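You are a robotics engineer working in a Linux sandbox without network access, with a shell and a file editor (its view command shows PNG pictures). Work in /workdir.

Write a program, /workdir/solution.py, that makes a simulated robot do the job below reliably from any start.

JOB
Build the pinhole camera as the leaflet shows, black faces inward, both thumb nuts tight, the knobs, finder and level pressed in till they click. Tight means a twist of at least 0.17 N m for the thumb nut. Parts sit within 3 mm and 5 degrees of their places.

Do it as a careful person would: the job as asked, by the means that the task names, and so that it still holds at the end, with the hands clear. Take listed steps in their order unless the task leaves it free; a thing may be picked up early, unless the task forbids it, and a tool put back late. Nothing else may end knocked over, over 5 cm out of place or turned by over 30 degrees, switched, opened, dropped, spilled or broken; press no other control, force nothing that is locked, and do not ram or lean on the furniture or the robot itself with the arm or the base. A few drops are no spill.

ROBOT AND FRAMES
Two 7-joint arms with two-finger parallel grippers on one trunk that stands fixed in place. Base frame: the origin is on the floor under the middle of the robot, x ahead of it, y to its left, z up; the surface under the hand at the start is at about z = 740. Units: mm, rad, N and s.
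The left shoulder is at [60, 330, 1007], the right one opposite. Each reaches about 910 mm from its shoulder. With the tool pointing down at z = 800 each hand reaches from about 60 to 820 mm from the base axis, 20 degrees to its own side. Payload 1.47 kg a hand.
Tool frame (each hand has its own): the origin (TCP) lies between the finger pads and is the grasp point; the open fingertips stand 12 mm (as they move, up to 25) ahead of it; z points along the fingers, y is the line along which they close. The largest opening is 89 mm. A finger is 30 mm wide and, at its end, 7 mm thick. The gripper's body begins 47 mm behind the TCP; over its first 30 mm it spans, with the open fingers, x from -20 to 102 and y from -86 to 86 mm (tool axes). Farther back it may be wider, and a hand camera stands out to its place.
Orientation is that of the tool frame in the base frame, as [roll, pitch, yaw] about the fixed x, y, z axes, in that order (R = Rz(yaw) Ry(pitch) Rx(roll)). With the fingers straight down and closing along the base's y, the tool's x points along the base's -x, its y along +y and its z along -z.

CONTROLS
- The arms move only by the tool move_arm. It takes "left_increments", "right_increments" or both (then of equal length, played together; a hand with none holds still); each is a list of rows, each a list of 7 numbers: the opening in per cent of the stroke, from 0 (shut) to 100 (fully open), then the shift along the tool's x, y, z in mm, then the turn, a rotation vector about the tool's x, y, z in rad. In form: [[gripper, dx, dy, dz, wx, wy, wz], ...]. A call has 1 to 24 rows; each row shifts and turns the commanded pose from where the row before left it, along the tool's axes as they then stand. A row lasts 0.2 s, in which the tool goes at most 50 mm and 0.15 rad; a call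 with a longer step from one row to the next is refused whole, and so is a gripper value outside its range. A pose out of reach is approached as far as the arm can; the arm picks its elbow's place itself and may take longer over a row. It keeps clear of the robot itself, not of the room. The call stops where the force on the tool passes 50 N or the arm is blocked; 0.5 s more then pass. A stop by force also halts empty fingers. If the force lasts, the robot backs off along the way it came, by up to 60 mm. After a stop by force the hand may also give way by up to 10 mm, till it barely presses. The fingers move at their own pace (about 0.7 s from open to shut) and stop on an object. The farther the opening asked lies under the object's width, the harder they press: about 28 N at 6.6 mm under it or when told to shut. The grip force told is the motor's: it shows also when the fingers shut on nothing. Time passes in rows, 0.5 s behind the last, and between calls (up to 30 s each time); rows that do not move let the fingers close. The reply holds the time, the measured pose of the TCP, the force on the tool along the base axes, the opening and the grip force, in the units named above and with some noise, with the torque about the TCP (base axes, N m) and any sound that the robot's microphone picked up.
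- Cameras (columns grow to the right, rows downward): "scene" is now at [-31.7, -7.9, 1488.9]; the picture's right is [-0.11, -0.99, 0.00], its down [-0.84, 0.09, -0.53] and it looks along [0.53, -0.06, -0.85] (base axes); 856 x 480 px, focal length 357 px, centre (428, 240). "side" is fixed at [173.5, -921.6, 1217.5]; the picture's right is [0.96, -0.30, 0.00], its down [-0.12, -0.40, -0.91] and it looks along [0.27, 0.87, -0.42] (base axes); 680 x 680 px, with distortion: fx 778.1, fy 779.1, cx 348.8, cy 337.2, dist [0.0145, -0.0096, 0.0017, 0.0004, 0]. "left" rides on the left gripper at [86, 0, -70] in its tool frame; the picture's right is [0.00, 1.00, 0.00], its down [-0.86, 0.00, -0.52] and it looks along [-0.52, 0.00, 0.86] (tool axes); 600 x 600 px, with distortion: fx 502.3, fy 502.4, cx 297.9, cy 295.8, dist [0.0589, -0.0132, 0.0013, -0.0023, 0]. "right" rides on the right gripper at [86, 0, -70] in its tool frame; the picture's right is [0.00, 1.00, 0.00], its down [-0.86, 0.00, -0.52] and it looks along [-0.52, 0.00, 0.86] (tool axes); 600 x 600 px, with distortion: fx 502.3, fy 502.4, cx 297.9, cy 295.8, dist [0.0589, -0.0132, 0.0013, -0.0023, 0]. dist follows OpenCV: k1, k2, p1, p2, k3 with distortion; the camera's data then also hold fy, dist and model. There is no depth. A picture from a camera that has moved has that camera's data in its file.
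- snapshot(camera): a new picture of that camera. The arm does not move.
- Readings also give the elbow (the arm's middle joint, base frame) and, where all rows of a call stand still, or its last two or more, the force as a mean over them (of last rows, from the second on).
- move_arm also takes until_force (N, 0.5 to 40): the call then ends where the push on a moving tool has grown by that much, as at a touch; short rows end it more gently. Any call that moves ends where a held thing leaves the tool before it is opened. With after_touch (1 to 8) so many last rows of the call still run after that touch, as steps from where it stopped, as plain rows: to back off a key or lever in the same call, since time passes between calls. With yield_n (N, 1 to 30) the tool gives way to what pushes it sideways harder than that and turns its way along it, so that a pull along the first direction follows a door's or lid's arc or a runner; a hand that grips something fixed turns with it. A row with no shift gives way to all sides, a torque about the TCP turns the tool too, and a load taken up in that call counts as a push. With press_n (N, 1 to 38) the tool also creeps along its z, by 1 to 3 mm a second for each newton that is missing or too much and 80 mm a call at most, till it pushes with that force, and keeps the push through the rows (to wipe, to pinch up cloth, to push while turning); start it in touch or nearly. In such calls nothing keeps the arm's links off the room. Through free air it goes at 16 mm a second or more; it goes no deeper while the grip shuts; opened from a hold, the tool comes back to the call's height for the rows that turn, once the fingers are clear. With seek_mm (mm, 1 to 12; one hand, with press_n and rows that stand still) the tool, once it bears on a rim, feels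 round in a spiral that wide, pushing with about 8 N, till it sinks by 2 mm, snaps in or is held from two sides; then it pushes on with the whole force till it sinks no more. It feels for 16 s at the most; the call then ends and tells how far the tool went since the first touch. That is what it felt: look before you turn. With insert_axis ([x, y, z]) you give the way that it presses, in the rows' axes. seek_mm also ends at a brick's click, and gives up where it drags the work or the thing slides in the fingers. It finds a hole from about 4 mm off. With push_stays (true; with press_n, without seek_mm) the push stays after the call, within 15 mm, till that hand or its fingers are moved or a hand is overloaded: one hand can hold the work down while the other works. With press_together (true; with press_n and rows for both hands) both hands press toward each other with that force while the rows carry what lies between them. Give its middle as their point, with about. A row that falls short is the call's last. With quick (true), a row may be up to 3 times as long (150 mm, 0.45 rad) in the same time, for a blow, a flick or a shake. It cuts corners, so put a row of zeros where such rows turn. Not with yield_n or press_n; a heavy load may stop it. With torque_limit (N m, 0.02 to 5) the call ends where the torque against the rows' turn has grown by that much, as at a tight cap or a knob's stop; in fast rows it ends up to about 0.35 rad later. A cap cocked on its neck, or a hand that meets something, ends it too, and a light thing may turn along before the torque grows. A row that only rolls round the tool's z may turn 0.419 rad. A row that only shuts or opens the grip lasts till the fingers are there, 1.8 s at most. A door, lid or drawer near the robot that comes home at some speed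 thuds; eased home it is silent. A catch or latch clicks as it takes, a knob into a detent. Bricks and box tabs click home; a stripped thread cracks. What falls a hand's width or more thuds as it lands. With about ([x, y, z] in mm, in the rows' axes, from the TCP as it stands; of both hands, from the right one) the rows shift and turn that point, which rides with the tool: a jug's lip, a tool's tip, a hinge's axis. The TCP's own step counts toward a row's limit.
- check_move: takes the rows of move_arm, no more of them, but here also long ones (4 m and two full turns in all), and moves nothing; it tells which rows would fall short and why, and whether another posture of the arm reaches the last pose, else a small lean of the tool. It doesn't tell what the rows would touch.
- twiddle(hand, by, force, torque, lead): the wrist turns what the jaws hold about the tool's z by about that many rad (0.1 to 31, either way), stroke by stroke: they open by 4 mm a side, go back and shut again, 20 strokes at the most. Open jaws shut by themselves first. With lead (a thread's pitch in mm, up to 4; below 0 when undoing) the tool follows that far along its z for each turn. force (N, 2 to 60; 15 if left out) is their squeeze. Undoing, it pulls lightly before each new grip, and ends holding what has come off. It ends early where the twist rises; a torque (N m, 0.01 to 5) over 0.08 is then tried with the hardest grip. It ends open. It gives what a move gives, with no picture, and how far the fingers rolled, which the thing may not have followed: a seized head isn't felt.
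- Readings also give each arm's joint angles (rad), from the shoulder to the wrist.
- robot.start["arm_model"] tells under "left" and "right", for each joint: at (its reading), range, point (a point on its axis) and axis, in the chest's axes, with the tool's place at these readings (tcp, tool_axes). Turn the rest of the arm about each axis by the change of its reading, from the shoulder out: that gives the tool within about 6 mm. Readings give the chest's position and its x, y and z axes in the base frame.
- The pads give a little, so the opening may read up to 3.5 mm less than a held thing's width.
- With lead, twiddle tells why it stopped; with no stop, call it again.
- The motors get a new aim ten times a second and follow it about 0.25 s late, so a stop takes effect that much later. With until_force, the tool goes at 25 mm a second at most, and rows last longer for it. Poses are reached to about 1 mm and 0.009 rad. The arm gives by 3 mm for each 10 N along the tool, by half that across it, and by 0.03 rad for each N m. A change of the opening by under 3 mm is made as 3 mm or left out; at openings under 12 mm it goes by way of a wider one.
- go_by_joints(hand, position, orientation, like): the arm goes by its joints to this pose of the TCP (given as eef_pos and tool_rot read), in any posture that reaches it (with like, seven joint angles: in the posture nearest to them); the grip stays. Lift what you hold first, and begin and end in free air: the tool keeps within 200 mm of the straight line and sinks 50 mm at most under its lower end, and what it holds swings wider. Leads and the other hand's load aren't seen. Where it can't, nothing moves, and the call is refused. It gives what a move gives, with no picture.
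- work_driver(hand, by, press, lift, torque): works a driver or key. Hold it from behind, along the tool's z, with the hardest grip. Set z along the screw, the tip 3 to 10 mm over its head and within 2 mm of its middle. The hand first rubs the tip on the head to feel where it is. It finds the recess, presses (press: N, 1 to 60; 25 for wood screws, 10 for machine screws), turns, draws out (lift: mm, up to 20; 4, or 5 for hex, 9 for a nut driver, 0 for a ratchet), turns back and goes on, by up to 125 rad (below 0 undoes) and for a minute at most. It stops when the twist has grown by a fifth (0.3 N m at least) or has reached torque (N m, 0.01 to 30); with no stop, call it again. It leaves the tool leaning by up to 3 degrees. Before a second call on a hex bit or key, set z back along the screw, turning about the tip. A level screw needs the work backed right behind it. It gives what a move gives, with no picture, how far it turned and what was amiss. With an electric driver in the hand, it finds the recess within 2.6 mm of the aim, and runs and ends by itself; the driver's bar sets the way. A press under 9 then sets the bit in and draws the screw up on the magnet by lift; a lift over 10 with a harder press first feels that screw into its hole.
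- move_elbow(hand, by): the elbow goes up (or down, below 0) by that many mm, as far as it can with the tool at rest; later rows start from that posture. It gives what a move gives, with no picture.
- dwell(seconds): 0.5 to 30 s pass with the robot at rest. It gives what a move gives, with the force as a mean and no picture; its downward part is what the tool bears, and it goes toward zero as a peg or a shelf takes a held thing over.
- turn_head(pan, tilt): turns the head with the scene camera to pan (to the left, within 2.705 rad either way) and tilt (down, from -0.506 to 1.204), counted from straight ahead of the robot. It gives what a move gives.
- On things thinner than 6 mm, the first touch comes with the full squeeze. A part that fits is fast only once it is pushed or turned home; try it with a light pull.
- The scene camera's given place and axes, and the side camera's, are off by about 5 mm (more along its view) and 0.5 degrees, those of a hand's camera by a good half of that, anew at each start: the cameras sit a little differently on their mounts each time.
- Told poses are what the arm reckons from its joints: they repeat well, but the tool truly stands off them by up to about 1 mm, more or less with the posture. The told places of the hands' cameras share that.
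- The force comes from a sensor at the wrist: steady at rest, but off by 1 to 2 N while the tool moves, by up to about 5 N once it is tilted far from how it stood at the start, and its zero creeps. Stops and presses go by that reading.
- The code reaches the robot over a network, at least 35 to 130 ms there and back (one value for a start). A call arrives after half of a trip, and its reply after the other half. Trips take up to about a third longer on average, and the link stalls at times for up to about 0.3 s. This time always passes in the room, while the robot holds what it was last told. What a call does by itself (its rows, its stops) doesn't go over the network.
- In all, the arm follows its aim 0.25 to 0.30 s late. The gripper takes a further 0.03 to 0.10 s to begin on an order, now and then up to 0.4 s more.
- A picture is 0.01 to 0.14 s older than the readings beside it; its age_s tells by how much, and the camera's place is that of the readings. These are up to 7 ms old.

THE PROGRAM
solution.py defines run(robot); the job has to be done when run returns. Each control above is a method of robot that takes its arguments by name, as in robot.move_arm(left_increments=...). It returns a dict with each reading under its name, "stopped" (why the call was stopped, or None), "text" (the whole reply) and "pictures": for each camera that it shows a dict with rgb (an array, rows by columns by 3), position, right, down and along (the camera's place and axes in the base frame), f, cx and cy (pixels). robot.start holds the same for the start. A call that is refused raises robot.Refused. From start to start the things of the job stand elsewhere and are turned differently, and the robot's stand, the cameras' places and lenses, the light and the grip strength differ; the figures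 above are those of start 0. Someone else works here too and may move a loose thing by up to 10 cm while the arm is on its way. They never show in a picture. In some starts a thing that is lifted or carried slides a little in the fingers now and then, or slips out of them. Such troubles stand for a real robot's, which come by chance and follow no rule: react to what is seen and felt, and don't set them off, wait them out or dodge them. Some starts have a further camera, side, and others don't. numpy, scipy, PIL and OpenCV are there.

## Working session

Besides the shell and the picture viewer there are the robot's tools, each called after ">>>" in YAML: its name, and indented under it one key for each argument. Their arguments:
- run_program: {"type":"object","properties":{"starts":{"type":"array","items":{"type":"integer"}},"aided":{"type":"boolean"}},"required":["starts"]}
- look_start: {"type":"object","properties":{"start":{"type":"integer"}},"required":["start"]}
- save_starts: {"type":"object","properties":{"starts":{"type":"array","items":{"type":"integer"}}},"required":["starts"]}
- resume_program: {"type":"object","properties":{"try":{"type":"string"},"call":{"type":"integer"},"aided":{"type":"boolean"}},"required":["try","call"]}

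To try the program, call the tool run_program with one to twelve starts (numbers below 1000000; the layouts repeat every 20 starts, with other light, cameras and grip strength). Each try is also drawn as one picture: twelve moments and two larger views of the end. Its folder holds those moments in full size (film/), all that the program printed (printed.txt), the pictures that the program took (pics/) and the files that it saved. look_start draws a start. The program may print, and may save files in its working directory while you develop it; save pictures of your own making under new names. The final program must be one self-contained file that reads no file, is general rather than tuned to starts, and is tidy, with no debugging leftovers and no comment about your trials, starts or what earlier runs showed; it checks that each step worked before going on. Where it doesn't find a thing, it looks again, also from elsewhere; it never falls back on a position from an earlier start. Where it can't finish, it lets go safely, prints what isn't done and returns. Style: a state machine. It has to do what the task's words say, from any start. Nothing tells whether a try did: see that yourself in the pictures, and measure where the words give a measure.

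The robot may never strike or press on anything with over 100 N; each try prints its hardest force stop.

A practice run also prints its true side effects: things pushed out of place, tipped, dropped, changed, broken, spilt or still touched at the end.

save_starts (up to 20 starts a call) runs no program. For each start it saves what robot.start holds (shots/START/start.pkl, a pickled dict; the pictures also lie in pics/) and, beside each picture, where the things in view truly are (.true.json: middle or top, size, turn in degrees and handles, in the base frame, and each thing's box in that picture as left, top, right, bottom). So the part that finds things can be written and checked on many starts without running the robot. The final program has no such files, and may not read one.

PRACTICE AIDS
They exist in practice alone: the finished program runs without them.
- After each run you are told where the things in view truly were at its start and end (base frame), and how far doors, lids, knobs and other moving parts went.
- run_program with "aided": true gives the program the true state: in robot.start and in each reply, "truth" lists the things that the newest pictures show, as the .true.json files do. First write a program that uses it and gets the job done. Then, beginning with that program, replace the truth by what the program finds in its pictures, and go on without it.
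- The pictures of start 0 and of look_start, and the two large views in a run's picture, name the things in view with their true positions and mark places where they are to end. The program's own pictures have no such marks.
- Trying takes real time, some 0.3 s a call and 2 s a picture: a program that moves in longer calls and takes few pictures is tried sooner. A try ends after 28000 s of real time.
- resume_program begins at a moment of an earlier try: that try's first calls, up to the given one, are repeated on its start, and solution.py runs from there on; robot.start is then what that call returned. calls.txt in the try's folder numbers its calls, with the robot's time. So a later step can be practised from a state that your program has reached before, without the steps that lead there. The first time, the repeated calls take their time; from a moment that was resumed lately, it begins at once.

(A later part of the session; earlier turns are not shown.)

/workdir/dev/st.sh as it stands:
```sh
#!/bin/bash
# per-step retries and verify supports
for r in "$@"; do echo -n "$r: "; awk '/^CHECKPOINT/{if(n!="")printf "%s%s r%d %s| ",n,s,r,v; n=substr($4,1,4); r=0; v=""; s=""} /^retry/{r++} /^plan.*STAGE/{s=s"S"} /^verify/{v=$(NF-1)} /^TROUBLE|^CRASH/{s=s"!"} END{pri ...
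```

>>> run_program:
  starts: [40,41,42,43,44,46,47,48,49,50,51,52]

```text
start 40: the program ran to its end; ended at 597 s after 444 calls; force stops 0; side effects: none; picture: runs/024_start40/film.png
truly, at the start (base frame, mm): camera base middle [430.0, -100.0, 790.0], turned -90.0 degrees; end block middle [330.0, -160.0, 775.0], turned 109.0 degrees; light baffle middle [441.0, 316.0, 778.0], turned -13.0 degrees; film roller middle [356.0, -448.0, 790.0], turned -91.0 degrees; end block middle [587.0, -79.0, 775.0], turned 77.0 degrees; light baffle middle [424.0, 238.0, 778.0], turned -13.0 degrees; film roller middle [355.0, -508.0, 790.0], turned -91.0 degrees; film roll middle [256.0, 193.0, 772.0], turned -66.0 degrees; empty spool middle [399.0, 130.0, 794.0], turned -103.0 degrees; front panel middle [509.0, 254.0, 779.0], turned -103.0 degrees; window panel middle [582.0, 237.0, 779.0], turned -103.0 degrees; pinhole plate middle [476.0, 113.0, 778.0], turned -103.0 degrees; sliding shutter middle [549.0, 96.0, 792.0], turned -103.0 degrees; top plate middle [499.0, -416.0, 772.0], turned -91.0 degrees; thumb nut middle [501.0, 12.0, 747.0], turned -26.0 degrees; thumb nut middle [351.0, -80.0, 747.0], turned 151.0 degrees
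truly, at the end (base frame, mm): camera base middle [431.0, -100.0, 790.0], turned -90.0 degrees; end block middle [431.0, -180.0, 789.0], turned -89.0 degrees; light baffle middle [425.0, -131.0, 788.0], turned -90.0 degrees; film roller middle [447.0, -69.0, 786.0], turned -45.0 degrees; end block middle [432.0, -20.0, 789.0], turned 90.0 degrees; light baffle middle [425.0, -69.0, 788.0], turned 90.0 degrees; film roller middle [447.0, -131.0, 786.0], turned -35.0 degrees; film roll middle [431.0, -47.0, 786.0], turned 51.0 degrees; empty spool middle [431.0, -153.0, 786.0], turned -117.0 degrees; front panel middle [406.0, -101.0, 789.0], turned -90.0 degrees; window panel middle [456.0, -100.0, 789.0], turned 90.0 degrees; pinhole plate middle [411.0, -101.0, 788.0], turned -90.0 degrees; sliding shutter middle [549.0, 96.0, 792.0], turned -103.0 degrees; top plate middle [565.0, -253.0, 753.0], turned -89.0 degrees; thumb nut middle [501.0, 12.0, 747.0], turned -26.0 degrees; thumb nut middle [351.0, -80.0, 747.0], turned 151.0 degrees
carry: the camera isn't made out
carry: the camera isn't made out
carry: the part has slipped out of the fingers
make_plan: no way to take the top plate
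make_plan: no way to take the top plate
make_plan: no way to take the top plate
make_plan: no way to take the top plate
Not done: top plate, thumb nut, thumb nut, knob, knob, level, finder, shutter

start 41: the program ran to its end; ended at 546 s after 424 calls; force stops 0; side effects: none; picture: runs/024_start41/film.png
truly, at the start (base frame, mm): camera base middle [464.0, 74.0, 790.0], turned 88.0 degrees; end block middle [281.0, 109.0, 775.0], turned 99.0 degrees; light baffle middle [438.0, 445.0, 778.0], turned -2.0 degrees; film roller middle [380.0, -210.0, 790.0], turned -90.0 degrees; end block middle [278.0, -223.0, 775.0], turned 6.0 degrees; light baffle middle [435.0, 365.0, 778.0], turned -2.0 degrees; film roller middle [380.0, -270.0, 790.0], turned -90.0 degrees; film roll middle [351.0, 39.0, 772.0], turned -140.0 degrees; empty spool middle [431.0, 255.0, 794.0], turned -92.0 degrees; front panel middle [303.0, 314.0, 749.0], turned 96.0 degrees; window panel middle [591.0, 395.0, 779.0], turned -92.0 degrees; pinhole plate middle [511.0, 252.0, 778.0], turned -92.0 degrees; sliding shutter middle [585.0, 250.0, 792.0], turned -92.0 degrees; top plate middle [522.0, -175.0, 772.0], turned -90.0 degrees; thumb nut middle [481.0, -316.0, 747.0], turned 118.0 degrees; thumb nut middle [261.0, -130.0, 747.0], turned -52.0 degrees
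truly, at the end (base frame, mm): camera base middle [464.0, 73.0, 790.0], turned 88.0 degrees; end block middle [461.0, -8.0, 789.0], turned -92.0 degrees; light baffle middle [471.0, 103.0, 788.0], turned -92.0 degrees; film roller middle [447.0, 42.0, 786.0], turned -62.0 degrees; end block middle [466.0, 153.0, 789.0], turned 88.0 degrees; light baffle middle [469.0, 41.0, 788.0], turned 88.0 degrees; film roller middle [449.0, 104.0, 786.0], turned -45.0 degrees; film roll middle [462.0, 20.0, 786.0], turned -22.0 degrees; empty spool middle [466.0, 125.0, 786.0], turned -110.0 degrees; front panel middle [489.0, 71.0, 789.0], turned 88.0 degrees; window panel middle [439.0, 73.0, 789.0], turned -92.0 degrees; pinhole plate middle [484.0, 71.0, 788.0], turned -92.0 degrees; sliding shutter middle [585.0, 250.0, 792.0], turned -92.0 degrees; top plate middle [522.0, -175.0, 772.0], turned -90.0 degrees; thumb nut middle [481.0, -316.0, 747.0], turned 118.0 degrees; thumb nut middle [261.0, -130.0, 747.0], turned -52.0 degrees
grip: the part has slipped out of the fingers
make_plan: no way to take the top plate
make_plan: no way to take the top plate
make_plan: no way to take the top plate
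make_plan: no way to take the top plate
make_plan: no way to take the top plate
make_plan: no way to take the top plate
Not done: top plate, thumb nut, thumb nut, knob, knob, level, finder, shutter

start 42: the program ran to its end; ended at 702 s after 557 calls; force stops 0; side effects: none; picture: runs/024_start42/film.png
truly, at the start (base frame, mm): camera base middle [437.0, 84.0, 790.0], turned -153.0 degrees; end block middle [725.0, -74.0, 775.0], turned 167.0 degrees; light baffle middle [550.0, 519.0, 778.0], turned -1.0 degrees; film roller middle [497.0, -214.0, 790.0], turned -86.0 degrees; end block middle [635.0, 226.0, 775.0], turned 54.0 degrees; light baffle middle [549.0, 439.0, 778.0], turned -1.0 degrees; film roller middle [502.0, -274.0, 790.0], turned -86.0 degrees; film roll middle [521.0, 221.0, 772.0], turned 90.0 degrees; empty spool middle [548.0, 329.0, 794.0], turned -91.0 degrees; front panel middle [428.0, 539.0, 749.0], turned 69.0 degrees; window panel middle [705.0, 472.0, 779.0], turned -91.0 degrees; pinhole plate middle [627.0, 328.0, 778.0], turned -91.0 degrees; sliding shutter middle [702.0, 327.0, 792.0], turned -91.0 degrees; top plate middle [636.0, -168.0, 772.0], turned -86.0 degrees; thumb nut middle [362.0, -168.0, 747.0], turned -101.0 degrees; thumb nut middle [345.0, -49.0, 747.0], turned -77.0 degrees
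truly, at the end (base frame, mm): camera base middle [438.0, 84.0, 790.0], turned -153.0 degrees; end block middle [367.0, 48.0, 789.0], turned -153.0 degrees; light baffle middle [408.0, 76.0, 788.0], turned 27.0 degrees; film roller middle [473.0, 85.0, 786.0], turned -44.0 degrees; end block middle [509.0, 121.0, 789.0], turned 27.0 degrees; light baffle middle [463.0, 105.0, 788.0], turned 27.0 degrees; film roller middle [418.0, 56.0, 786.0], turned -43.0 degrees; film roll middle [485.0, 109.0, 786.0], turned -166.0 degrees; empty spool middle [391.0, 60.0, 786.0], turned -137.0 degrees; front panel middle [427.0, 107.0, 789.0], turned -153.0 degrees; window panel middle [449.0, 62.0, 789.0], turned 27.0 degrees; pinhole plate middle [430.0, 103.0, 788.0], turned -153.0 degrees; sliding shutter middle [702.0, 327.0, 792.0], turned -91.0 degrees; top plate middle [400.0, 240.0, 744.0], turned -154.0 degrees; thumb nut middle [362.0, -168.0, 747.0], turned -101.0 degrees; thumb nut middle [345.0, -49.0, 747.0], turned -77.0 degrees
carry: the camera isn't made out
carry: the camera isn't made out
carry: the camera isn't made out
carry: the camera isn't made out
approach: the top plate isn't seen before the fingers
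make_plan: no way to take the top plate
carry: the camera isn't made out
Not done: top plate, thumb nut, thumb nut, knob, knob, level, finder, shutter

start 43: the program ran to its end; ended at 757 s after 580 calls; force stops 0; side effects: none; picture: runs/024_start43/film.png
truly, at the start (base frame, mm): camera base middle [493.0, -31.0, 790.0], turned -133.0 degrees; end block middle [740.0, 126.0, 775.0], turned -1.0 degrees; light baffle middle [480.0, 385.0, 778.0], turned 0.0 degrees; film roller middle [480.0, -310.0, 790.0], turned -90.0 degrees; end block middle [335.0, -179.0, 775.0], turned -2.0 degrees; light baffle middle [480.0, 305.0, 778.0], turned 0.0 degrees; film roller middle [480.0, -370.0, 790.0], turned -90.0 degrees; film roll middle [677.0, 47.0, 772.0], turned 128.0 degrees; empty spool middle [480.0, 195.0, 794.0], turned -90.0 degrees; front panel middle [622.0, 471.0, 775.0], turned 19.0 degrees; window panel middle [635.0, 340.0, 779.0], turned -90.0 degrees; pinhole plate middle [559.0, 195.0, 778.0], turned -90.0 degrees; sliding shutter middle [634.0, 195.0, 792.0], turned -90.0 degrees; top plate middle [622.0, -275.0, 772.0], turned -90.0 degrees; thumb nut middle [597.0, 102.0, 747.0], turned -139.0 degrees; thumb nut middle [404.0, -191.0, 747.0], turned 102.0 degrees
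truly, at the end (base frame, mm): camera base middle [494.0, -31.0, 790.0], turned -133.0 degrees; end block middle [548.0, 27.0, 789.0], turned 48.0 degrees; light baffle middle [468.0, -49.0, 788.0], turned 47.0 degrees; film roller middle [526.0, -19.0, 786.0], turned -47.0 degrees; end block middle [440.0, -90.0, 789.0], turned -131.0 degrees; light baffle middle [510.0, -4.0, 788.0], turned -133.0 degrees; film roller middle [484.0, -64.0, 786.0], turned -55.0 degrees; film roll middle [530.0, 8.0, 786.0], turned 19.0 degrees; empty spool middle [458.0, -70.0, 786.0], turned -114.0 degrees; front panel middle [475.0, -15.0, 789.0], turned -133.0 degrees; window panel middle [513.0, -48.0, 789.0], turned 47.0 degrees; pinhole plate middle [479.0, -18.0, 788.0], turned -133.0 degrees; sliding shutter middle [633.0, 195.0, 792.0], turned -90.0 degrees; top plate middle [399.0, 62.0, 744.0], turned -133.0 degrees; thumb nut middle [597.0, 102.0, 747.0], turned -139.0 degrees; thumb nut middle [404.0, -191.0, 747.0], turned 102.0 degrees
carry: the camera isn't made out
carry: the camera isn't made out
carry: the camera isn't made out
carry: the camera isn't made out
carry: the camera isn't made out
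carry: the camera isn't made out
carry: the camera isn't made out
Not done: top plate, thumb nut, thumb nut, knob, knob, level, finder, shutter

start 44: the program ran to its end; ended at 238 s after 179 calls; force stops 0; side effects: none; picture: runs/024_start44/film.png
truly, at the start (base frame, mm): camera base middle [526.0, -84.0, 790.0], turned 1.0 degrees; end block middle [705.0, -301.0, 775.0], turned -114.0 degrees; light baffle middle [430.0, 335.0, 778.0], turned 0.0 degrees; film roller middle [430.0, -360.0, 790.0], turned -90.0 degrees; end block middle [288.0, -37.0, 775.0], turned -173.0 degrees; light baffle middle [430.0, 255.0, 778.0], turned 0.0 degrees; film roller middle [430.0, -420.0, 790.0], turned -90.0 degrees; film roll middle [327.0, 126.0, 772.0], turned -88.0 degrees; empty spool middle [430.0, 145.0, 794.0], turned -90.0 degrees; front panel middle [676.0, 169.0, 749.0], turned -89.0 degrees; window panel middle [585.0, 290.0, 779.0], turned -90.0 degrees; pinhole plate middle [509.0, 145.0, 778.0], turned -90.0 degrees; sliding shutter middle [584.0, 145.0, 792.0], turned -90.0 degrees; top plate middle [572.0, -325.0, 772.0], turned -90.0 degrees; thumb nut middle [373.0, -83.0, 747.0], turned 119.0 degrees; thumb nut middle [390.0, -296.0, 751.0], turned -75.0 degrees
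truly, at the end (base frame, mm): camera base middle [527.0, -84.0, 790.0], turned 1.0 degrees; end block middle [705.0, -301.0, 775.0], turned -114.0 degrees; light baffle middle [485.0, 263.0, 766.0], turned 129.0 degrees; film roller middle [496.0, -69.0, 786.0], turned -99.0 degrees; end block middle [288.0, -37.0, 775.0], turned -173.0 degrees; light baffle middle [496.0, -91.0, 788.0], turned 1.0 degrees; film roller middle [558.0, -68.0, 786.0], turned -13.0 degrees; film roll middle [327.0, 126.0, 772.0], turned -88.0 degrees; empty spool middle [430.0, 145.0, 794.0], turned -90.0 degrees; front panel middle [676.0, 169.0, 749.0], turned -89.0 degrees; window panel middle [585.0, 290.0, 779.0], turned -90.0 degrees; pinhole plate middle [510.0, 145.0, 778.0], turned -90.0 degrees; sliding shutter middle [584.0, 145.0, 792.0], turned -90.0 degrees; top plate middle [572.0, -325.0, 772.0], turned -90.0 degrees; thumb nut middle [373.0, -83.0, 747.0], turned 119.0 degrees; thumb nut middle [390.0, -297.0, 751.0], turned -75.0 degrees
carry: the part has slipped out of the fingers
make_plan: no way to take the baffle
make_plan: no way to take the baffle
make_plan: no way to take the baffle
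make_plan: no way to take the baffle
make_plan: no way to take the baffle
make_plan: no way to take the baffle
Not done: baffle, film roll, spool, end block, end block, front panel, window panel, pinhole plate, top plate, thumb nut, thumb nut, knob, knob, level, finder, shutter

start 46: the program ran to its end; ended at 780 s after 595 calls; force stops 0; side effects: none; picture: runs/024_start46/film.png
truly, at the start (base frame, mm): camera base middle [272.0, -122.0, 790.0], turned 80.0 degrees; end block middle [398.0, -72.0, 775.0], turned 63.0 degrees; light baffle middle [279.0, 323.0, 778.0], turned 12.0 degrees; film roller middle [378.0, -322.0, 790.0], turned -89.0 degrees; end block middle [585.0, 35.0, 775.0], turned -112.0 degrees; light baffle middle [295.0, 244.0, 778.0], turned 12.0 degrees; film roller middle [379.0, -382.0, 790.0], turned -89.0 degrees; film roll middle [272.0, -252.0, 772.0], turned -81.0 degrees; empty spool middle [317.0, 136.0, 794.0], turned -78.0 degrees; front panel middle [356.0, 513.0, 749.0], turned -18.0 degrees; window panel middle [440.0, 310.0, 779.0], turned -78.0 degrees; pinhole plate middle [395.0, 152.0, 778.0], turned -78.0 degrees; sliding shutter middle [468.0, 167.0, 792.0], turned -78.0 degrees; top plate middle [520.0, -285.0, 772.0], turned -89.0 degrees; thumb nut middle [583.0, -249.0, 747.0], turned 170.0 degrees; thumb nut middle [299.0, -341.0, 747.0], turned -57.0 degrees
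truly, at the end (base frame, mm): camera base middle [272.0, -122.0, 790.0], turned 80.0 degrees; end block middle [259.0, -201.0, 789.0], turned -101.0 degrees; light baffle middle [284.0, -93.0, 788.0], turned -100.0 degrees; film roller middle [251.0, -150.0, 786.0], turned -55.0 degrees; end block middle [287.0, -43.0, 789.0], turned 80.0 degrees; light baffle middle [273.0, -154.0, 788.0], turned -101.0 degrees; film roller middle [262.0, -89.0, 786.0], turned -35.0 degrees; film roll middle [263.0, -175.0, 786.0], turned -149.0 degrees; empty spool middle [281.0, -70.0, 786.0], turned -100.0 degrees; front panel middle [297.0, -127.0, 789.0], turned 80.0 degrees; window panel middle [249.0, -118.0, 789.0], turned -100.0 degrees; pinhole plate middle [293.0, -126.0, 788.0], turned -100.0 degrees; sliding shutter middle [467.0, 167.0, 792.0], turned -78.0 degrees; top plate middle [680.0, -361.0, 744.0], turned 80.0 degrees; thumb nut middle [583.0, -249.0, 747.0], turned 170.0 degrees; thumb nut middle [299.0, -341.0, 747.0], turned -57.0 degrees
carry: no way to carry the end block
carry: the camera isn't made out
carry: the camera isn't made out
carry: the camera isn't made out
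grip: the part has slipped out of the fingers
approach: the top plate isn't seen before the fingers
grip: the part has slipped out of the fingers
carry: the camera isn't made out
Not done: top plate, thumb nut, thumb nut, knob, knob, level, finder, shutter

start 47: the program ran to its end; ended at 735 s after 536 calls; force stops 0; side effects: none; picture: runs/024_start47/film.png
truly, at the start (base frame, mm): camera base middle [450.0, 171.0, 790.0], turned 2.0 degrees; end block middle [440.0, 14.0, 775.0], turned 150.0 degrees; light baffle middle [397.0, 501.0, 778.0], turned 4.0 degrees; film roller middle [430.0, -210.0, 790.0], turned -90.0 degrees; end block middle [340.0, -167.0, 775.0], turned 106.0 degrees; light baffle middle [403.0, 422.0, 778.0], turned 4.0 degrees; film roller middle [430.0, -270.0, 790.0], turned -90.0 degrees; film roll middle [639.0, 284.0, 772.0], turned 142.0 degrees; empty spool middle [411.0, 312.0, 794.0], turned -86.0 degrees; front panel middle [342.0, 338.0, 749.0], turned -84.0 degrees; window panel middle [555.0, 468.0, 779.0], turned -86.0 degrees; pinhole plate middle [490.0, 318.0, 778.0], turned -86.0 degrees; sliding shutter middle [564.0, 323.0, 792.0], turned -86.0 degrees; top plate middle [572.0, -175.0, 772.0], turned -90.0 degrees; thumb nut middle [674.0, 89.0, 747.0], turned 130.0 degrees; thumb nut middle [653.0, -8.0, 747.0], turned 81.0 degrees
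truly, at the end (base frame, mm): camera base middle [450.0, 171.0, 790.0], turned 2.0 degrees; end block middle [370.0, 169.0, 789.0], turned -177.0 degrees; light baffle middle [482.0, 166.0, 788.0], turned 2.0 degrees; film roller middle [418.0, 186.0, 786.0], turned -58.0 degrees; end block middle [530.0, 174.0, 789.0], turned 1.0 degrees; light baffle middle [419.0, 164.0, 788.0], turned 2.0 degrees; film roller middle [481.0, 188.0, 786.0], turned -31.0 degrees; film roll middle [397.0, 169.0, 786.0], turned -116.0 degrees; empty spool middle [503.0, 173.0, 786.0], turned -107.0 degrees; front panel middle [451.0, 147.0, 789.0], turned 2.0 degrees; window panel middle [450.0, 197.0, 789.0], turned -178.0 degrees; pinhole plate middle [490.0, 318.0, 778.0], turned -86.0 degrees; sliding shutter middle [564.0, 323.0, 792.0], turned -86.0 degrees; top plate middle [572.0, -175.0, 772.0], turned -90.0 degrees; thumb nut middle [674.0, 89.0, 747.0], turned 130.0 degrees; thumb nut middle [653.0, -8.0, 747.0], turned 81.0 degrees
carry: the part has slipped out of the fingers
make_plan: no way to take the roller
inspect: the roller isn't where it was seen
inspect: the roller isn't where it was seen
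inspect: the roller isn't where it was seen
inspect: the roller isn't where it was seen
verify: the window panel isn't seen on its seat
approach: the window panel isn't seen before the fingers
inspect: the window panel isn't where it was seen
inspect: the window panel isn't where it was seen
approach: the window panel isn't seen before the fingers
approach: the window panel doesn't lie as it did
approach: the window panel isn't seen before the fingers
Not done: window panel, pinhole plate, top plate, thumb nut, thumb nut, knob, knob, level, finder, shutter

start 48: the program ran to its end; ended at 374 s after 280 calls; force stops 0; side effects: none; picture: runs/024_start48/film.png
truly, at the start (base frame, mm): camera base middle [362.0, -24.0, 790.0], turned 0.0 degrees; end block middle [590.0, 74.0, 775.0], turned -21.0 degrees; light baffle middle [340.0, 449.0, 778.0], turned -19.0 degrees; film roller middle [380.0, -260.0, 790.0], turned -90.0 degrees; end block middle [401.0, 101.0, 775.0], turned 142.0 degrees; light baffle middle [314.0, 373.0, 778.0], turned -19.0 degrees; film roller middle [380.0, -320.0, 790.0], turned -90.0 degrees; film roll middle [527.0, -45.0, 772.0], turned 151.0 degrees; empty spool middle [279.0, 269.0, 794.0], turned -109.0 degrees; front panel middle [644.0, 417.0, 749.0], turned 115.0 degrees; window panel middle [472.0, 357.0, 779.0], turned -109.0 degrees; pinhole plate middle [354.0, 244.0, 778.0], turned -109.0 degrees; sliding shutter middle [424.0, 220.0, 792.0], turned -109.0 degrees; top plate middle [522.0, -225.0, 772.0], turned -90.0 degrees; thumb nut middle [514.0, 45.0, 747.0], turned 15.0 degrees; thumb nut middle [248.0, -166.0, 747.0], turned -150.0 degrees
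truly, at the end (base frame, mm): camera base middle [361.0, -24.0, 790.0], turned 1.0 degrees; end block middle [441.0, -24.0, 789.0], turned 1.0 degrees; light baffle middle [392.0, -30.0, 788.0], turned 0.0 degrees; film roller middle [330.0, -9.0, 786.0], turned -61.0 degrees; end block middle [281.0, -26.0, 789.0], turned -180.0 degrees; light baffle middle [330.0, -31.0, 788.0], turned -180.0 degrees; film roller middle [392.0, -8.0, 786.0], turned -59.0 degrees; film roll middle [308.0, -25.0, 786.0], turned 69.0 degrees; empty spool middle [414.0, -24.0, 786.0], turned 63.0 degrees; front panel middle [644.0, 417.0, 749.0], turned 115.0 degrees; window panel middle [471.0, 357.0, 779.0], turned -108.0 degrees; pinhole plate middle [354.0, 244.0, 778.0], turned -108.0 degrees; sliding shutter middle [424.0, 220.0, 792.0], turned -108.0 degrees; top plate middle [522.0, -225.0, 772.0], turned -90.0 degrees; thumb nut middle [514.0, 45.0, 747.0], turned 15.0 degrees; thumb nut middle [248.0, -166.0, 747.0], turned -150.0 degrees
make_plan: no way to take the front panel
make_plan: no way to take the front panel
make_plan: no way to take the front panel
make_plan: no way to take the front panel
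make_plan: no way to take the front panel
make_plan: no way to take the front panel
make_plan: no way to take the front panel
Not done: front panel, window panel, pinhole plate, top plate, thumb nut, thumb nut, knob, knob, level, finder, shutter

start 49: the program ran to its end; ended at 484 s after 333 calls; force stops 0; side effects: none; picture: runs/024_start49/film.png
truly, at the start (base frame, mm): camera base middle [541.0, -52.0, 790.0], turned 81.0 degrees; end block middle [669.0, -234.0, 775.0], turned -142.0 degrees; light baffle middle [337.0, 308.0, 778.0], turned 6.0 degrees; film roller middle [430.0, -410.0, 790.0], turned -90.0 degrees; end block middle [399.0, -59.0, 775.0], turned 61.0 degrees; light baffle middle [346.0, 228.0, 778.0], turned 6.0 degrees; film roller middle [430.0, -470.0, 790.0], turned -90.0 degrees; film roll middle [684.0, -130.0, 772.0], turned -33.0 degrees; empty spool middle [358.0, 119.0, 794.0], turned -84.0 degrees; front panel middle [626.0, 216.0, 749.0], turned 75.0 degrees; window panel middle [496.0, 280.0, 779.0], turned -84.0 degrees; pinhole plate middle [437.0, 127.0, 778.0], turned -84.0 degrees; sliding shutter middle [511.0, 135.0, 792.0], turned -84.0 degrees; top plate middle [572.0, -375.0, 772.0], turned -90.0 degrees; thumb nut middle [414.0, -234.0, 747.0], turned 38.0 degrees; thumb nut middle [465.0, -345.0, 765.0], turned -105.0 degrees
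truly, at the end (base frame, mm): camera base middle [541.0, -52.0, 790.0], turned 81.0 degrees; end block middle [553.0, 27.0, 789.0], turned 81.0 degrees; light baffle middle [552.0, -23.0, 788.0], turned -99.0 degrees; film roller middle [520.0, -80.0, 786.0], turned -93.0 degrees; end block middle [529.0, -131.0, 789.0], turned -99.0 degrees; light baffle middle [542.0, -84.0, 788.0], turned -99.0 degrees; film roller middle [530.0, -19.0, 786.0], turned -69.0 degrees; film roll middle [533.0, -105.0, 786.0], turned 27.0 degrees; empty spool middle [549.0, 1.0, 786.0], turned -144.0 degrees; front panel middle [626.0, 216.0, 749.0], turned 75.0 degrees; window panel middle [497.0, 280.0, 779.0], turned -84.0 degrees; pinhole plate middle [437.0, 127.0, 778.0], turned -84.0 degrees; sliding shutter middle [511.0, 135.0, 792.0], turned -84.0 degrees; top plate middle [571.0, -375.0, 772.0], turned -90.0 degrees; thumb nut middle [414.0, -234.0, 747.0], turned 38.0 degrees; thumb nut middle [464.0, -346.0, 765.0], turned -105.0 degrees
carry: no way to carry the end block
make_plan: no way to take the front panel
make_plan: no way to take the front panel
make_plan: no way to take the front panel
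make_plan: no way to take the front panel
make_plan: no way to take the front panel
make_plan: no way to take the front panel
make_plan: no way to take the front panel
Not done: front panel, window panel, pinhole plate, top plate, thumb nut, thumb nut, knob, knob, level, finder, shutter

start 50: the program ran to its end; ended at 656 s after 513 calls; force stops 0; side effects: none; picture: runs/024_start50/film.png
truly, at the start (base frame, mm): camera base middle [461.0, 34.0, 790.0], turned -76.0 degrees; end block middle [637.0, 39.0, 775.0], turned 178.0 degrees; light baffle middle [461.0, 456.0, 778.0], turned 4.0 degrees; film roller middle [487.0, -286.0, 790.0], turned -87.0 degrees; end block middle [638.0, 159.0, 775.0], turned 164.0 degrees; light baffle middle [466.0, 376.0, 778.0], turned 4.0 degrees; film roller middle [490.0, -346.0, 790.0], turned -87.0 degrees; film roll middle [356.0, 215.0, 772.0], turned -109.0 degrees; empty spool middle [473.0, 267.0, 794.0], turned -86.0 degrees; front panel middle [349.0, 321.0, 775.0], turned -119.0 degrees; window panel middle [619.0, 421.0, 779.0], turned -86.0 degrees; pinhole plate middle [552.0, 272.0, 778.0], turned -86.0 degrees; sliding shutter middle [626.0, 276.0, 792.0], turned -86.0 degrees; top plate middle [627.0, -243.0, 772.0], turned -87.0 degrees; thumb nut middle [294.0, -123.0, 747.0], turned 126.0 degrees; thumb nut middle [554.0, -198.0, 765.0], turned 4.0 degrees
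truly, at the end (base frame, mm): camera base middle [461.0, 34.0, 790.0], turned -75.0 degrees; end block middle [482.0, -43.0, 789.0], turned -75.0 degrees; light baffle middle [463.0, 3.0, 788.0], turned -75.0 degrees; film roller middle [469.0, 69.0, 786.0], turned -50.0 degrees; end block middle [442.0, 112.0, 789.0], turned 105.0 degrees; light baffle middle [447.0, 63.0, 788.0], turned -75.0 degrees; film roller middle [484.0, 9.0, 786.0], turned -31.0 degrees; film roll middle [449.0, 86.0, 786.0], turned -17.0 degrees; empty spool middle [475.0, -17.0, 786.0], turned -103.0 degrees; front panel middle [438.0, 27.0, 789.0], turned -75.0 degrees; window panel middle [486.0, 41.0, 789.0], turned 105.0 degrees; pinhole plate middle [443.0, 29.0, 788.0], turned -75.0 degrees; sliding shutter middle [626.0, 276.0, 792.0], turned -86.0 degrees; top plate middle [601.0, 100.0, 744.0], turned -75.0 degrees; thumb nut middle [294.0, -123.0, 747.0], turned 126.0 degrees; thumb nut middle [552.0, -199.0, 765.0], turned -2.0 degrees
carry: the part has slipped out of the fingers
carry: the camera isn't made out
carry: the camera isn't made out
carry: the camera isn't made out
recover: the part has slipped out of the fingers
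carry: the camera isn't made out
carry: the camera isn't made out
Not done: top plate, thumb nut, thumb nut, knob, knob, level, finder, shutter

start 51: the program ran to its end; ended at 1142 s after 858 calls; force stops 0; side effects: none; picture: runs/024_start51/film.png
truly, at the start (base frame, mm): camera base middle [454.0, 28.0, 790.0], turned 165.0 degrees; end block middle [641.0, 111.0, 775.0], turned 75.0 degrees; light baffle middle [498.0, 450.0, 778.0], turned 6.0 degrees; film roller middle [429.0, -265.0, 790.0], turned -93.0 degrees; end block middle [714.0, -167.0, 775.0], turned -42.0 degrees; light baffle middle [506.0, 370.0, 778.0], turned 6.0 degrees; film roller middle [426.0, -325.0, 790.0], turned -93.0 degrees; film roll middle [634.0, -23.0, 772.0], turned 46.0 degrees; empty spool middle [518.0, 261.0, 794.0], turned -84.0 degrees; front panel middle [374.0, 191.0, 749.0], turned -114.0 degrees; window panel middle [657.0, 422.0, 779.0], turned -84.0 degrees; pinhole plate middle [597.0, 269.0, 778.0], turned -84.0 degrees; sliding shutter middle [671.0, 277.0, 792.0], turned -84.0 degrees; top plate middle [572.0, -237.0, 772.0], turned -93.0 degrees; thumb nut middle [386.0, -233.0, 747.0], turned -118.0 degrees; thumb nut middle [491.0, -329.0, 765.0], turned 95.0 degrees
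truly, at the end (base frame, mm): camera base middle [454.0, 28.0, 790.0], turned 165.0 degrees; end block middle [532.0, 6.0, 789.0], turned -14.0 degrees; light baffle middle [426.0, 43.0, 788.0], turned -15.0 degrees; film roller middle [480.0, 4.0, 786.0], turned -78.0 degrees; end block middle [377.0, 48.0, 789.0], turned 164.0 degrees; light baffle middle [486.0, 26.0, 788.0], turned -15.0 degrees; film roller middle [420.0, 21.0, 786.0], turned -60.0 degrees; film roll middle [506.0, 14.0, 786.0], turned -57.0 degrees; empty spool middle [403.0, 42.0, 786.0], turned -122.0 degrees; front panel middle [461.0, 52.0, 789.0], turned 165.0 degrees; window panel middle [660.0, 82.0, 775.0], turned -15.0 degrees; pinhole plate middle [598.0, 269.0, 778.0], turned -84.0 degrees; sliding shutter middle [671.0, 277.0, 792.0], turned -84.0 degrees; top plate middle [572.0, -237.0, 772.0], turned -93.0 degrees; thumb nut middle [386.0, -233.0, 747.0], turned -118.0 degrees; thumb nut middle [491.0, -329.0, 765.0], turned 95.0 degrees
unjam: the window panel sticks 71.0 mm over its seat
unjam: the window panel sticks 70.9 mm over its seat
unjam: the window panel sticks 71.1 mm over its seat
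unjam: the window panel sticks 71.0 mm over its seat
unjam: the window panel sticks 70.9 mm over its seat
unjam: the window panel sticks 70.9 mm over its seat
unjam: the window panel sticks 71.0 mm over its seat
Not done: window panel, pinhole plate, top plate, thumb nut, thumb nut, knob, knob, level, finder, shutter

start 52: the program ran to its end; ended at 819 s after 605 calls; force stops 0; side effects: none; picture: runs/024_start52/film.png
truly, at the start (base frame, mm): camera base middle [483.0, -54.0, 790.0], turned -161.0 degrees; end block middle [638.0, -66.0, 775.0], turned 162.0 degrees; light baffle middle [471.0, 410.0, 778.0], turned 7.0 degrees; film roller middle [480.0, -310.0, 790.0], turned -90.0 degrees; end block middle [420.0, 68.0, 775.0], turned -152.0 degrees; light baffle middle [482.0, 331.0, 778.0], turned 7.0 degrees; film roller middle [480.0, -370.0, 790.0], turned -90.0 degrees; film roll middle [349.0, 146.0, 772.0], turned 88.0 degrees; empty spool middle [496.0, 222.0, 794.0], turned -83.0 degrees; front panel middle [567.0, 82.0, 749.0], turned 152.0 degrees; window panel middle [631.0, 386.0, 779.0], turned -83.0 degrees; pinhole plate middle [575.0, 232.0, 778.0], turned -83.0 degrees; sliding shutter middle [649.0, 242.0, 792.0], turned -83.0 degrees; top plate middle [622.0, -275.0, 772.0], turned -90.0 degrees; thumb nut middle [529.0, -373.0, 765.0], turned -12.0 degrees; thumb nut middle [688.0, -6.0, 747.0], turned 79.0 degrees
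truly, at the end (base frame, mm): camera base middle [483.0, -55.0, 790.0], turned -161.0 degrees; end block middle [558.0, -29.0, 789.0], turned 20.0 degrees; light baffle middle [451.0, -60.0, 788.0], turned 18.0 degrees; film roller middle [517.0, -60.0, 786.0], turned -72.0 degrees; end block middle [407.0, -82.0, 789.0], turned -158.0 degrees; light baffle middle [510.0, -39.0, 788.0], turned 19.0 degrees; film roller middle [458.0, -81.0, 786.0], turned -56.0 degrees; film roll middle [532.0, -38.0, 786.0], turned -14.0 degrees; empty spool middle [433.0, -73.0, 786.0], turned -100.0 degrees; front panel middle [474.0, -32.0, 789.0], turned -161.0 degrees; window panel middle [492.0, -79.0, 789.0], turned 19.0 degrees; pinhole plate middle [475.0, -37.0, 788.0], turned -161.0 degrees; sliding shutter middle [648.0, 242.0, 792.0], turned -82.0 degrees; top plate middle [421.0, 80.0, 744.0], turned -161.0 degrees; thumb nut middle [529.0, -373.0, 765.0], turned -12.0 degrees; thumb nut middle [688.0, -6.0, 747.0], turned 79.0 degrees
carry: the camera isn't made out
carry: the camera isn't made out
carry: the camera isn't made out
carry: the camera isn't made out
carry: the camera isn't made out
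carry: the camera isn't made out
carry: the camera isn't made out
Not done: top plate, thumb nut, thumb nut, knob, knob, level, finder, shutter
```

```bash
cd /workdir/dev; ./st.sh $(cd ../runs; ls -d 024*) | sed 's/  */ /g' | cut -c10-
```

```text
40: roll r0 0.89| roll r0 0.84| baff r0 0.94| baff r0 0.66| film r0 0.77| spoo r0 0.74| end r0 0.75| end r0 0.83| fron r0 0.74| wind r0 0.98| pinh r0 0.67| top!!!!!!! r0 
41: roll r0 0.73| roll r0 0.79| baff r0 0.60| baff r0 0.43| film r0 0.73| spoo r0 0.90| end r1 0.57| end r0 0.72| fronS r0 0.68| wind r0 0.97| pinh r0 0.51| top!!!!!!! r0 
42: roll r0 0.87| roll r0 0.77| baff r0 0.97| baff r0 0.94| film r0 0.78| spoo r0 0.75| end r0 0.78| end r0 0.66| fronS r1 0.78| wind r0 0.99| pinh r0 0.78| top!!!!!!! r0 
43: roll r0 0.69| roll r0 0.75| baff r0 0.94| baff r0 0.90| film r0 0.73| spoo r0 0.86| end r0 0.80| end r0 0.58| fron r0 0.71| wind r0 0.98| pinh r0 0.63| top!!!!!!! r0 
44: roll r0 0.78| roll r0 0.76| baff r0 0.44| baff!!!!!!! r0 
46: roll r0 0.72| roll r0 0.71| baff r0 0.69| baff r0 0.60| film r0 0.75| spoo r0 0.73| end r0 0.81| end! r0 0.72| fronS r0 0.76| wind r0 0.98| pinh r0 0.68| top!!!!!!! r0 
47: roll r0 0.71| roll!!!!!! r0 0.81| baff r0 0.46| baff r0 0.54| film r0 0.68| spoo r0 0.80| end r0 0.67| end r0 0.79| fronS r0 0.71| wind!!!!!!! r0 0.11
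48: roll r0 0.80| roll r0 0.74| baff r0 0.51| baff r0 0.64| film r0 0.75| spoo r0 0.88| end r0 0.71| end r0 0.74| fron!!!!!!! r0 
49: roll r0 0.85| roll r1 0.87| baff r0 0.52| baff r0 0.65| film r0 0.72| spoo r0 0.73| end r0 0.79| endS! r0 0.72| fron!!!!!!! r0 
50: roll r0 0.71| roll r0 0.64| baff r0 0.90| baff r0 0.89| film r0 0.79| spoo r0 0.77| end r0 0.71| end r0 0.45| fron r0 0.73| wind r0 0.98| pinh r0 0.65| top!!!!!!! r0 
51: roll r0 0.78| roll r0 0.78| baff r0 0.94| baff r0 0.94| film r0 0.77| spoo r0 0.74| end r1 0.73| end r0 0.78| fronS r1 0.71| wind!!!!!!! r84 
52: roll r0 0.90| roll r0 0.91| baff r0 0.93| baff r1 0.93| film r0 0.64| spoo r0 0.90| end r0 0.73| end r0 0.79| fronS r0 0.73| wind r0 0.97| pinh r0 0.62| top!!!!!!! r0 
```

```bash
cd /workdir/dev; for r in 40 41 46; do echo; echo == $r; awk '/^CHECKPOINT step 11/{on=1} on' ../runs/024_start$r/log.txt | grep -v '^== ' | sed 's/^pic v0*\([0-9]*\).*/#\1/' | cut -c1-120 | tr '\n' '|' | head -c 2300; done
```

```text
== 40
CHECKPOINT step 11 top plate call 337|told apart (9.62 -3.15)|inspect top plate moved [-0.8 -0.3 -0.0] 0.08 zz 1.00 merit 1.76 0.87 0.89 -0.53|#54|plan top plate  right 2.83 tip [0.0 0.0 1.5] tilts 0.08 0.00 gap 72 early 1.00|approach top plate moved [-0.2 -0.1 0.1] 0.12 zz 1.00 merit 1.72 0.84 0.89 -0.38|#55|gap 55.90 56 [0.2 0.4 0.4]|load [-0.3 0.1 -0.2] [0.1 0.1] 0.88 84.95|loose [-0.2 0.1 -0.2] [0.3 0.1] 0.89 86.60|lead 1.72 needs 19.09|base [0.0 0.0 0.0] 0.00 0.00|base moved? [0.0 0.0 0.0] 0.00|base [0.0 0.0 0.0] 0.00 0.00|base moved? [0.0 0.0 0.0] 0.00|base [0.4 -0.2 -0.0] 1.00 0.16|base moved? [0.4 -0.2 -0.0] 0.16|TROUBLE carry the camera isn't made out|STOPPED move_arm stopped in row 13 (right hand): the force on the tool changed by as much as was asked; the commanded po|lowered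 -0.16 [0.5 -0.5] [0.2 1.1 0.9]|seek top plate [679.7 -440.2 744.0] 1.00 1.81 0.93 0.88|#56|told apart (9.69 -2.95)|inspect top plate moved [-0.0 0.2 -0.0] 0.16 zz 1.00 merit 1.80 0.89 0.90 -0.84|#57|plan top plate  right 3.19 tip [0.0 0.0 1.5] tilts 0.05 0.00 gap 72 early 1.00|approach top plate moved [-0.5 -0.6 -0.0] 0.12 zz 1.00 merit 1.82 0.92 0.89 -0.68|#58|gap 55.90 56 [-0.3 0.7 0.8]|load [0.0 0.1 -0.1] [0.0 0.0] 0.90 87.76|loose [-0.0 0.1 -0.1] [0.2 0.0] 0.91 88.40|lead 0.68 needs 19.60|base [0.0 0.0 0.0] 0.00 0.00|base moved? [0.0 0.0 0.0] 0.00|base [0.0 0.0 0.0] 0.00 0.00|base moved? [0.0 0.0 0.0] 0.00|base [0.3 -0.2 -0.0] 0.80 0.16|base moved? [0.3 -0.0 -0.0] 0.17|TROUBLE carry the camera isn't made out|STOPPED move_arm stopped in row 13 (right hand): the force on the tool changed by as much as was asked; the commanded po|lowered -0.29 [-0.2 -0.2] [-0.2 1.0 1.1]|seek top plate [679.3 -439.5 744.0] 1.00 1.80 0.94 0.86|#59|told apart (9.61 -3.16)|inspect top plate moved [0.4 -0.2 0.0] 0.13 zz 1.00 merit 1.80 0.90 0.90 -0.86|#60|plan top plate  right 3.17 tip [0.0 0.0 1.5] tilts 0.05 0.00 gap 72 early 1.00|approach top plate moved [-0.2 -0.2 -0.0] 0.15 zz 1.00 merit 1.81 0.93 0.88 -0.67|#61|gap 55.90 56 [-0.4 0.8 0.6]|STOPPED move_arm stopped in row 10 (right hand): the held thing left the tool; the commanded pose is now the measured on|SOUND heard thud|TROUBLE carry the part has slipped out of the fingers|base [-0.4 -0.4 -0.0] -0.07 0.57|seek top plate [564.7 -253.9 744.
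== 41
CHECKPOINT step 11 top plate call 373|told apart (9.60 -4.01)|inspect top plate moved [-0.2 -0.1 0.0] 0.08 zz 1.00 merit 1.73 0.87 0.86 -0.55|#63|plan top plate  right 2.84 tip [0.0 0.0 1.5] tilts 0.04 0.00 gap 72 early 1.00|approach top plate moved [-0.2 -0.2 0.1] 0.09 zz 1.00 merit 1.77 0.93 0.84 -0.43|#64|gap 55.90 56 [-0.5 0.0 -0.1]|STOPPED move_arm stopped in row 4 (right hand): the held thing left the tool; the commanded pose is now the measured one|TROUBLE grip the part has slipped out of the fingers|seek top plate [520.9 -172.3 762.0] 1.00 1.40 0.92 0.47|#65|leaning 0.50 0.65 (7.20 3.14)|inspect top plate moved [-2.7 -1.4 0.9] 179.79 zz 0.99 merit 1.53 0.89 0.65 -0.39|#66|leaning 0.35 0.42 (1.98 0.09)|told apart (0.00 0.00)|inspect top plate moved [-1.9 -0.8 -0.0] 179.92 zz -1.00 merit 1.22 0.87 0.35 -0.47|#67|TROUBLE make_plan no way to take the top plate|leaning 0.45 0.72 (4.97 0.12)|inspect top plate moved [4.3 -1.6 4.9] 6.74 zz -0.99 merit 1.65 0.93 0.72 -0.59|#68|TROUBLE make_plan no way to take the top plate|leaning 0.69 0.75 (4.53 0.06)|inspect top plate moved [-0.1 -0.1 0.0] 0.06 zz -0.99 merit 1.63 0.94 0.69 -0.49|#69|TROUBLE make_plan no way to take the top plate|leaning 0.70 0.75 (4.42 0.06)|inspect top plate moved [-0.0 0.0 0.0] 0.03 zz -0.99 merit 1.63 0.93 0.70 -0.59|#70|TROUBLE make_plan no way to take the top plate|leaning 0.70 0.75 (4.11 0.06)|inspect top plate moved [0.1 -0.1 0.0] 0.01 zz -0.99 merit 1.64 0.94 0.70 -0.62|#71|TROUBLE make_plan no way to take the top plate|leaning 0.70 0.75 (4.60 0.06)|inspect top plate moved [0.2 -0.1 0.0] 0.02 zz -0.99 merit 1.62 0.93 0.70 -0.60|#72|TROUBLE make_plan no way to take the top plate|
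== 46
CHECKPOINT step 11 top plate call 397|told apart (9.46 -4.02)|inspect top plate moved [-1.5 -1.1 0.1] 0.18 zz 1.00 merit 1.79 0.88 0.91 -0.58|#62|plan top plate  right 2.82 tip [0.0 0.0 1.5] tilts 0.07 0.00 gap 72 early 1.00|approach top plate moved [-0.1 0.3 0.1] 0.11 zz 1.00 merit 1.68 0.93 0.75 -0.42|#63|gap 56.00 56 [-0.4 0.1 0.2]|load [-0.1 0.1 -0.4] [0.1 -0.0] 0.61 38.00|loose [0.3 0.2 -0.8] [-0.0 0.2] 0.80 66.21|lead 28.22 needs 10.24|base [0.0 0.0 0.0] 0.00 0.00|base moved? [0.0 0.0 0.0] 0.00|base [0.0 0.0 0.0] 0.00 0.00|base moved? [0.0 0.0 0.0] 0.00|base [-0.1 -0.5 0.0] -0.45 0.06|base moved? [-0.2 -0.5 0.0] 0.06|TROUBLE carry the camera isn't made out|no route right [579.7 458.7 788.2]|no route right [599.7 358.7 788.2]|STOPPED move_arm stopped in row 13 (right hand): the force on the tool changed by as much as was asked; the commanded po|lowered 0.54 [-0.1 -0.7] [-0.4 0.2 0.9]|seek top plate [679.0 -359.1 744.0] 1.00 1.82 0.94 0.88|#64|told apart (9.56 -3.77)|inspect top plate moved [-0.2 -0.3 0.1] 0.11 zz 1.00 merit 1.82 0.93 0.89 -0.86|#65|plan top plate  right 3.23 tip [0.0 0.0 1.5] tilts 0.15 0.00 gap 72 early 1.00|approach top plate moved [0.3 -1.0 0.1] 0.26 zz 1.00 merit 1.60 0.94 0.66 -0.69|#66|gap 56.00 56 [-0.3 0.0 0.3]|load [0.1 0.1 -0.4] [0.0 0.1] 0.47 16.56|loose [0.9 0.1 -1.4] [-1.3 0.5] 0.87 78.01|lead 61.64 needs 2.82|#67|load [0.4 0.1 -0.4] [-0.1 0.0] 0.68 46.47|load [-0.0 -0.0 0.0] [0.1 -0.1] 0.84 73.30|lead 27.86 needs 12.23|#68|SLID|base [0.0 0.0 0.0] 0.00 0.00|base moved? [0.0 0.0 0.0] 0.00|base [0.0 0.0 0.0] 0.00 0.00|base moved? [0.0 0.0 0.0] 0.00|base [0.2 -0.5 0.0] -0.65 0.07|base moved? [0.3 -0.5 0.0] 0.07|TROUBLE carry the camera isn't made out|no route right [579.6 458.7 788.1]|no route right [599.6 358.7 788.1]|STOPPED move_arm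 stopped in row 11 (right hand): the force on the tool changed by as much as was asked; the commanded po|lowered -0.29 [0.0 -1.3] [-0.3 0.0 0.8]|seek top plate [678.3 -359.2 744.0] 1.00 1.83 0.95 0.89|#69|told apart (9.67 -3.80)|inspect top plate moved [0.2 -0.3 0.1] 0.13 zz 1.00 merit 1.81 0.91 0.90 -0.86|#70|plan top plate  right 3.51 tip [0.0 0.0 1.5] tilts 0.12 0.00 gap 72 early 1.00|approach top plate moved [0.5 -1.2 0.1] 0.29 zz 1.00 merit 1.60 0.94 0.66 -0.69|#71|gap 56.00 56 [-0.4 -0.1 0.1]
```

```bash
cd /workdir/dev; wc -l p*.py colours.py dbg.py; ls; ls ../runs | tail -30
```

```text
    22 p00_head.py
    65 p01_geom.py
   222 p02_shape.py
   205 p03_parts.py
   227 p04_view.py
   262 p05_find.py
   236 p06_arm.py
    68 p07_route.py
   191 p08_bench.py
   200 p09_plan.py
   279 p10_cell.py
   468 p11_job.py
    17 pv.py
    43 colours.py
    64 dbg.py
  2569 total
Tf.pkl
Tt.pkl
base_fit.pkl
build.py
c1.py
c2.py
c3.py
c4.py
colours.py
d1.py
d2.py
dbg.py
ds.py
e1.py
e2.py
ed.py
ex1.py
ex2.py
ex3.py
ex4.py
ex5.py
ex6.py
exlib.py
g1.py
g2.py
g3.py
g4.py
g5.py
g6.py
g7.py
gmm.py
lg.sh
lib0.py
m1.py
m2.py
m3.py
m4.py
m5.py
m6.py
mounts.pkl
mounts0.pkl
off.py
old1
old2
old3
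p00_head.py
p01_geom.py
p02_shape.py
p03_parts.py
p04_view.py
p05_find.py
p06_arm.py
p07_route.py
p08_bench.py
p09_plan.py
p10_cell.py
p11_job.py
pv.py
rs.sh
samples.pkl
show.py
st.sh
t1.py
tr1.py
x1.py
014_start0
014_start3
014_start5
015_start0
015_start5
016_start0
016_start3
016_start5
017_start0
017_start1
017_start3
017_start5
018_start5
019_start5
020_start5
021_start5
022_start5
023_start5
024_start40
024_start41
024_start42
024_start43
024_start44
024_start46
024_start47
024_start48
024_start49
024_start50
024_start51
024_start52
```

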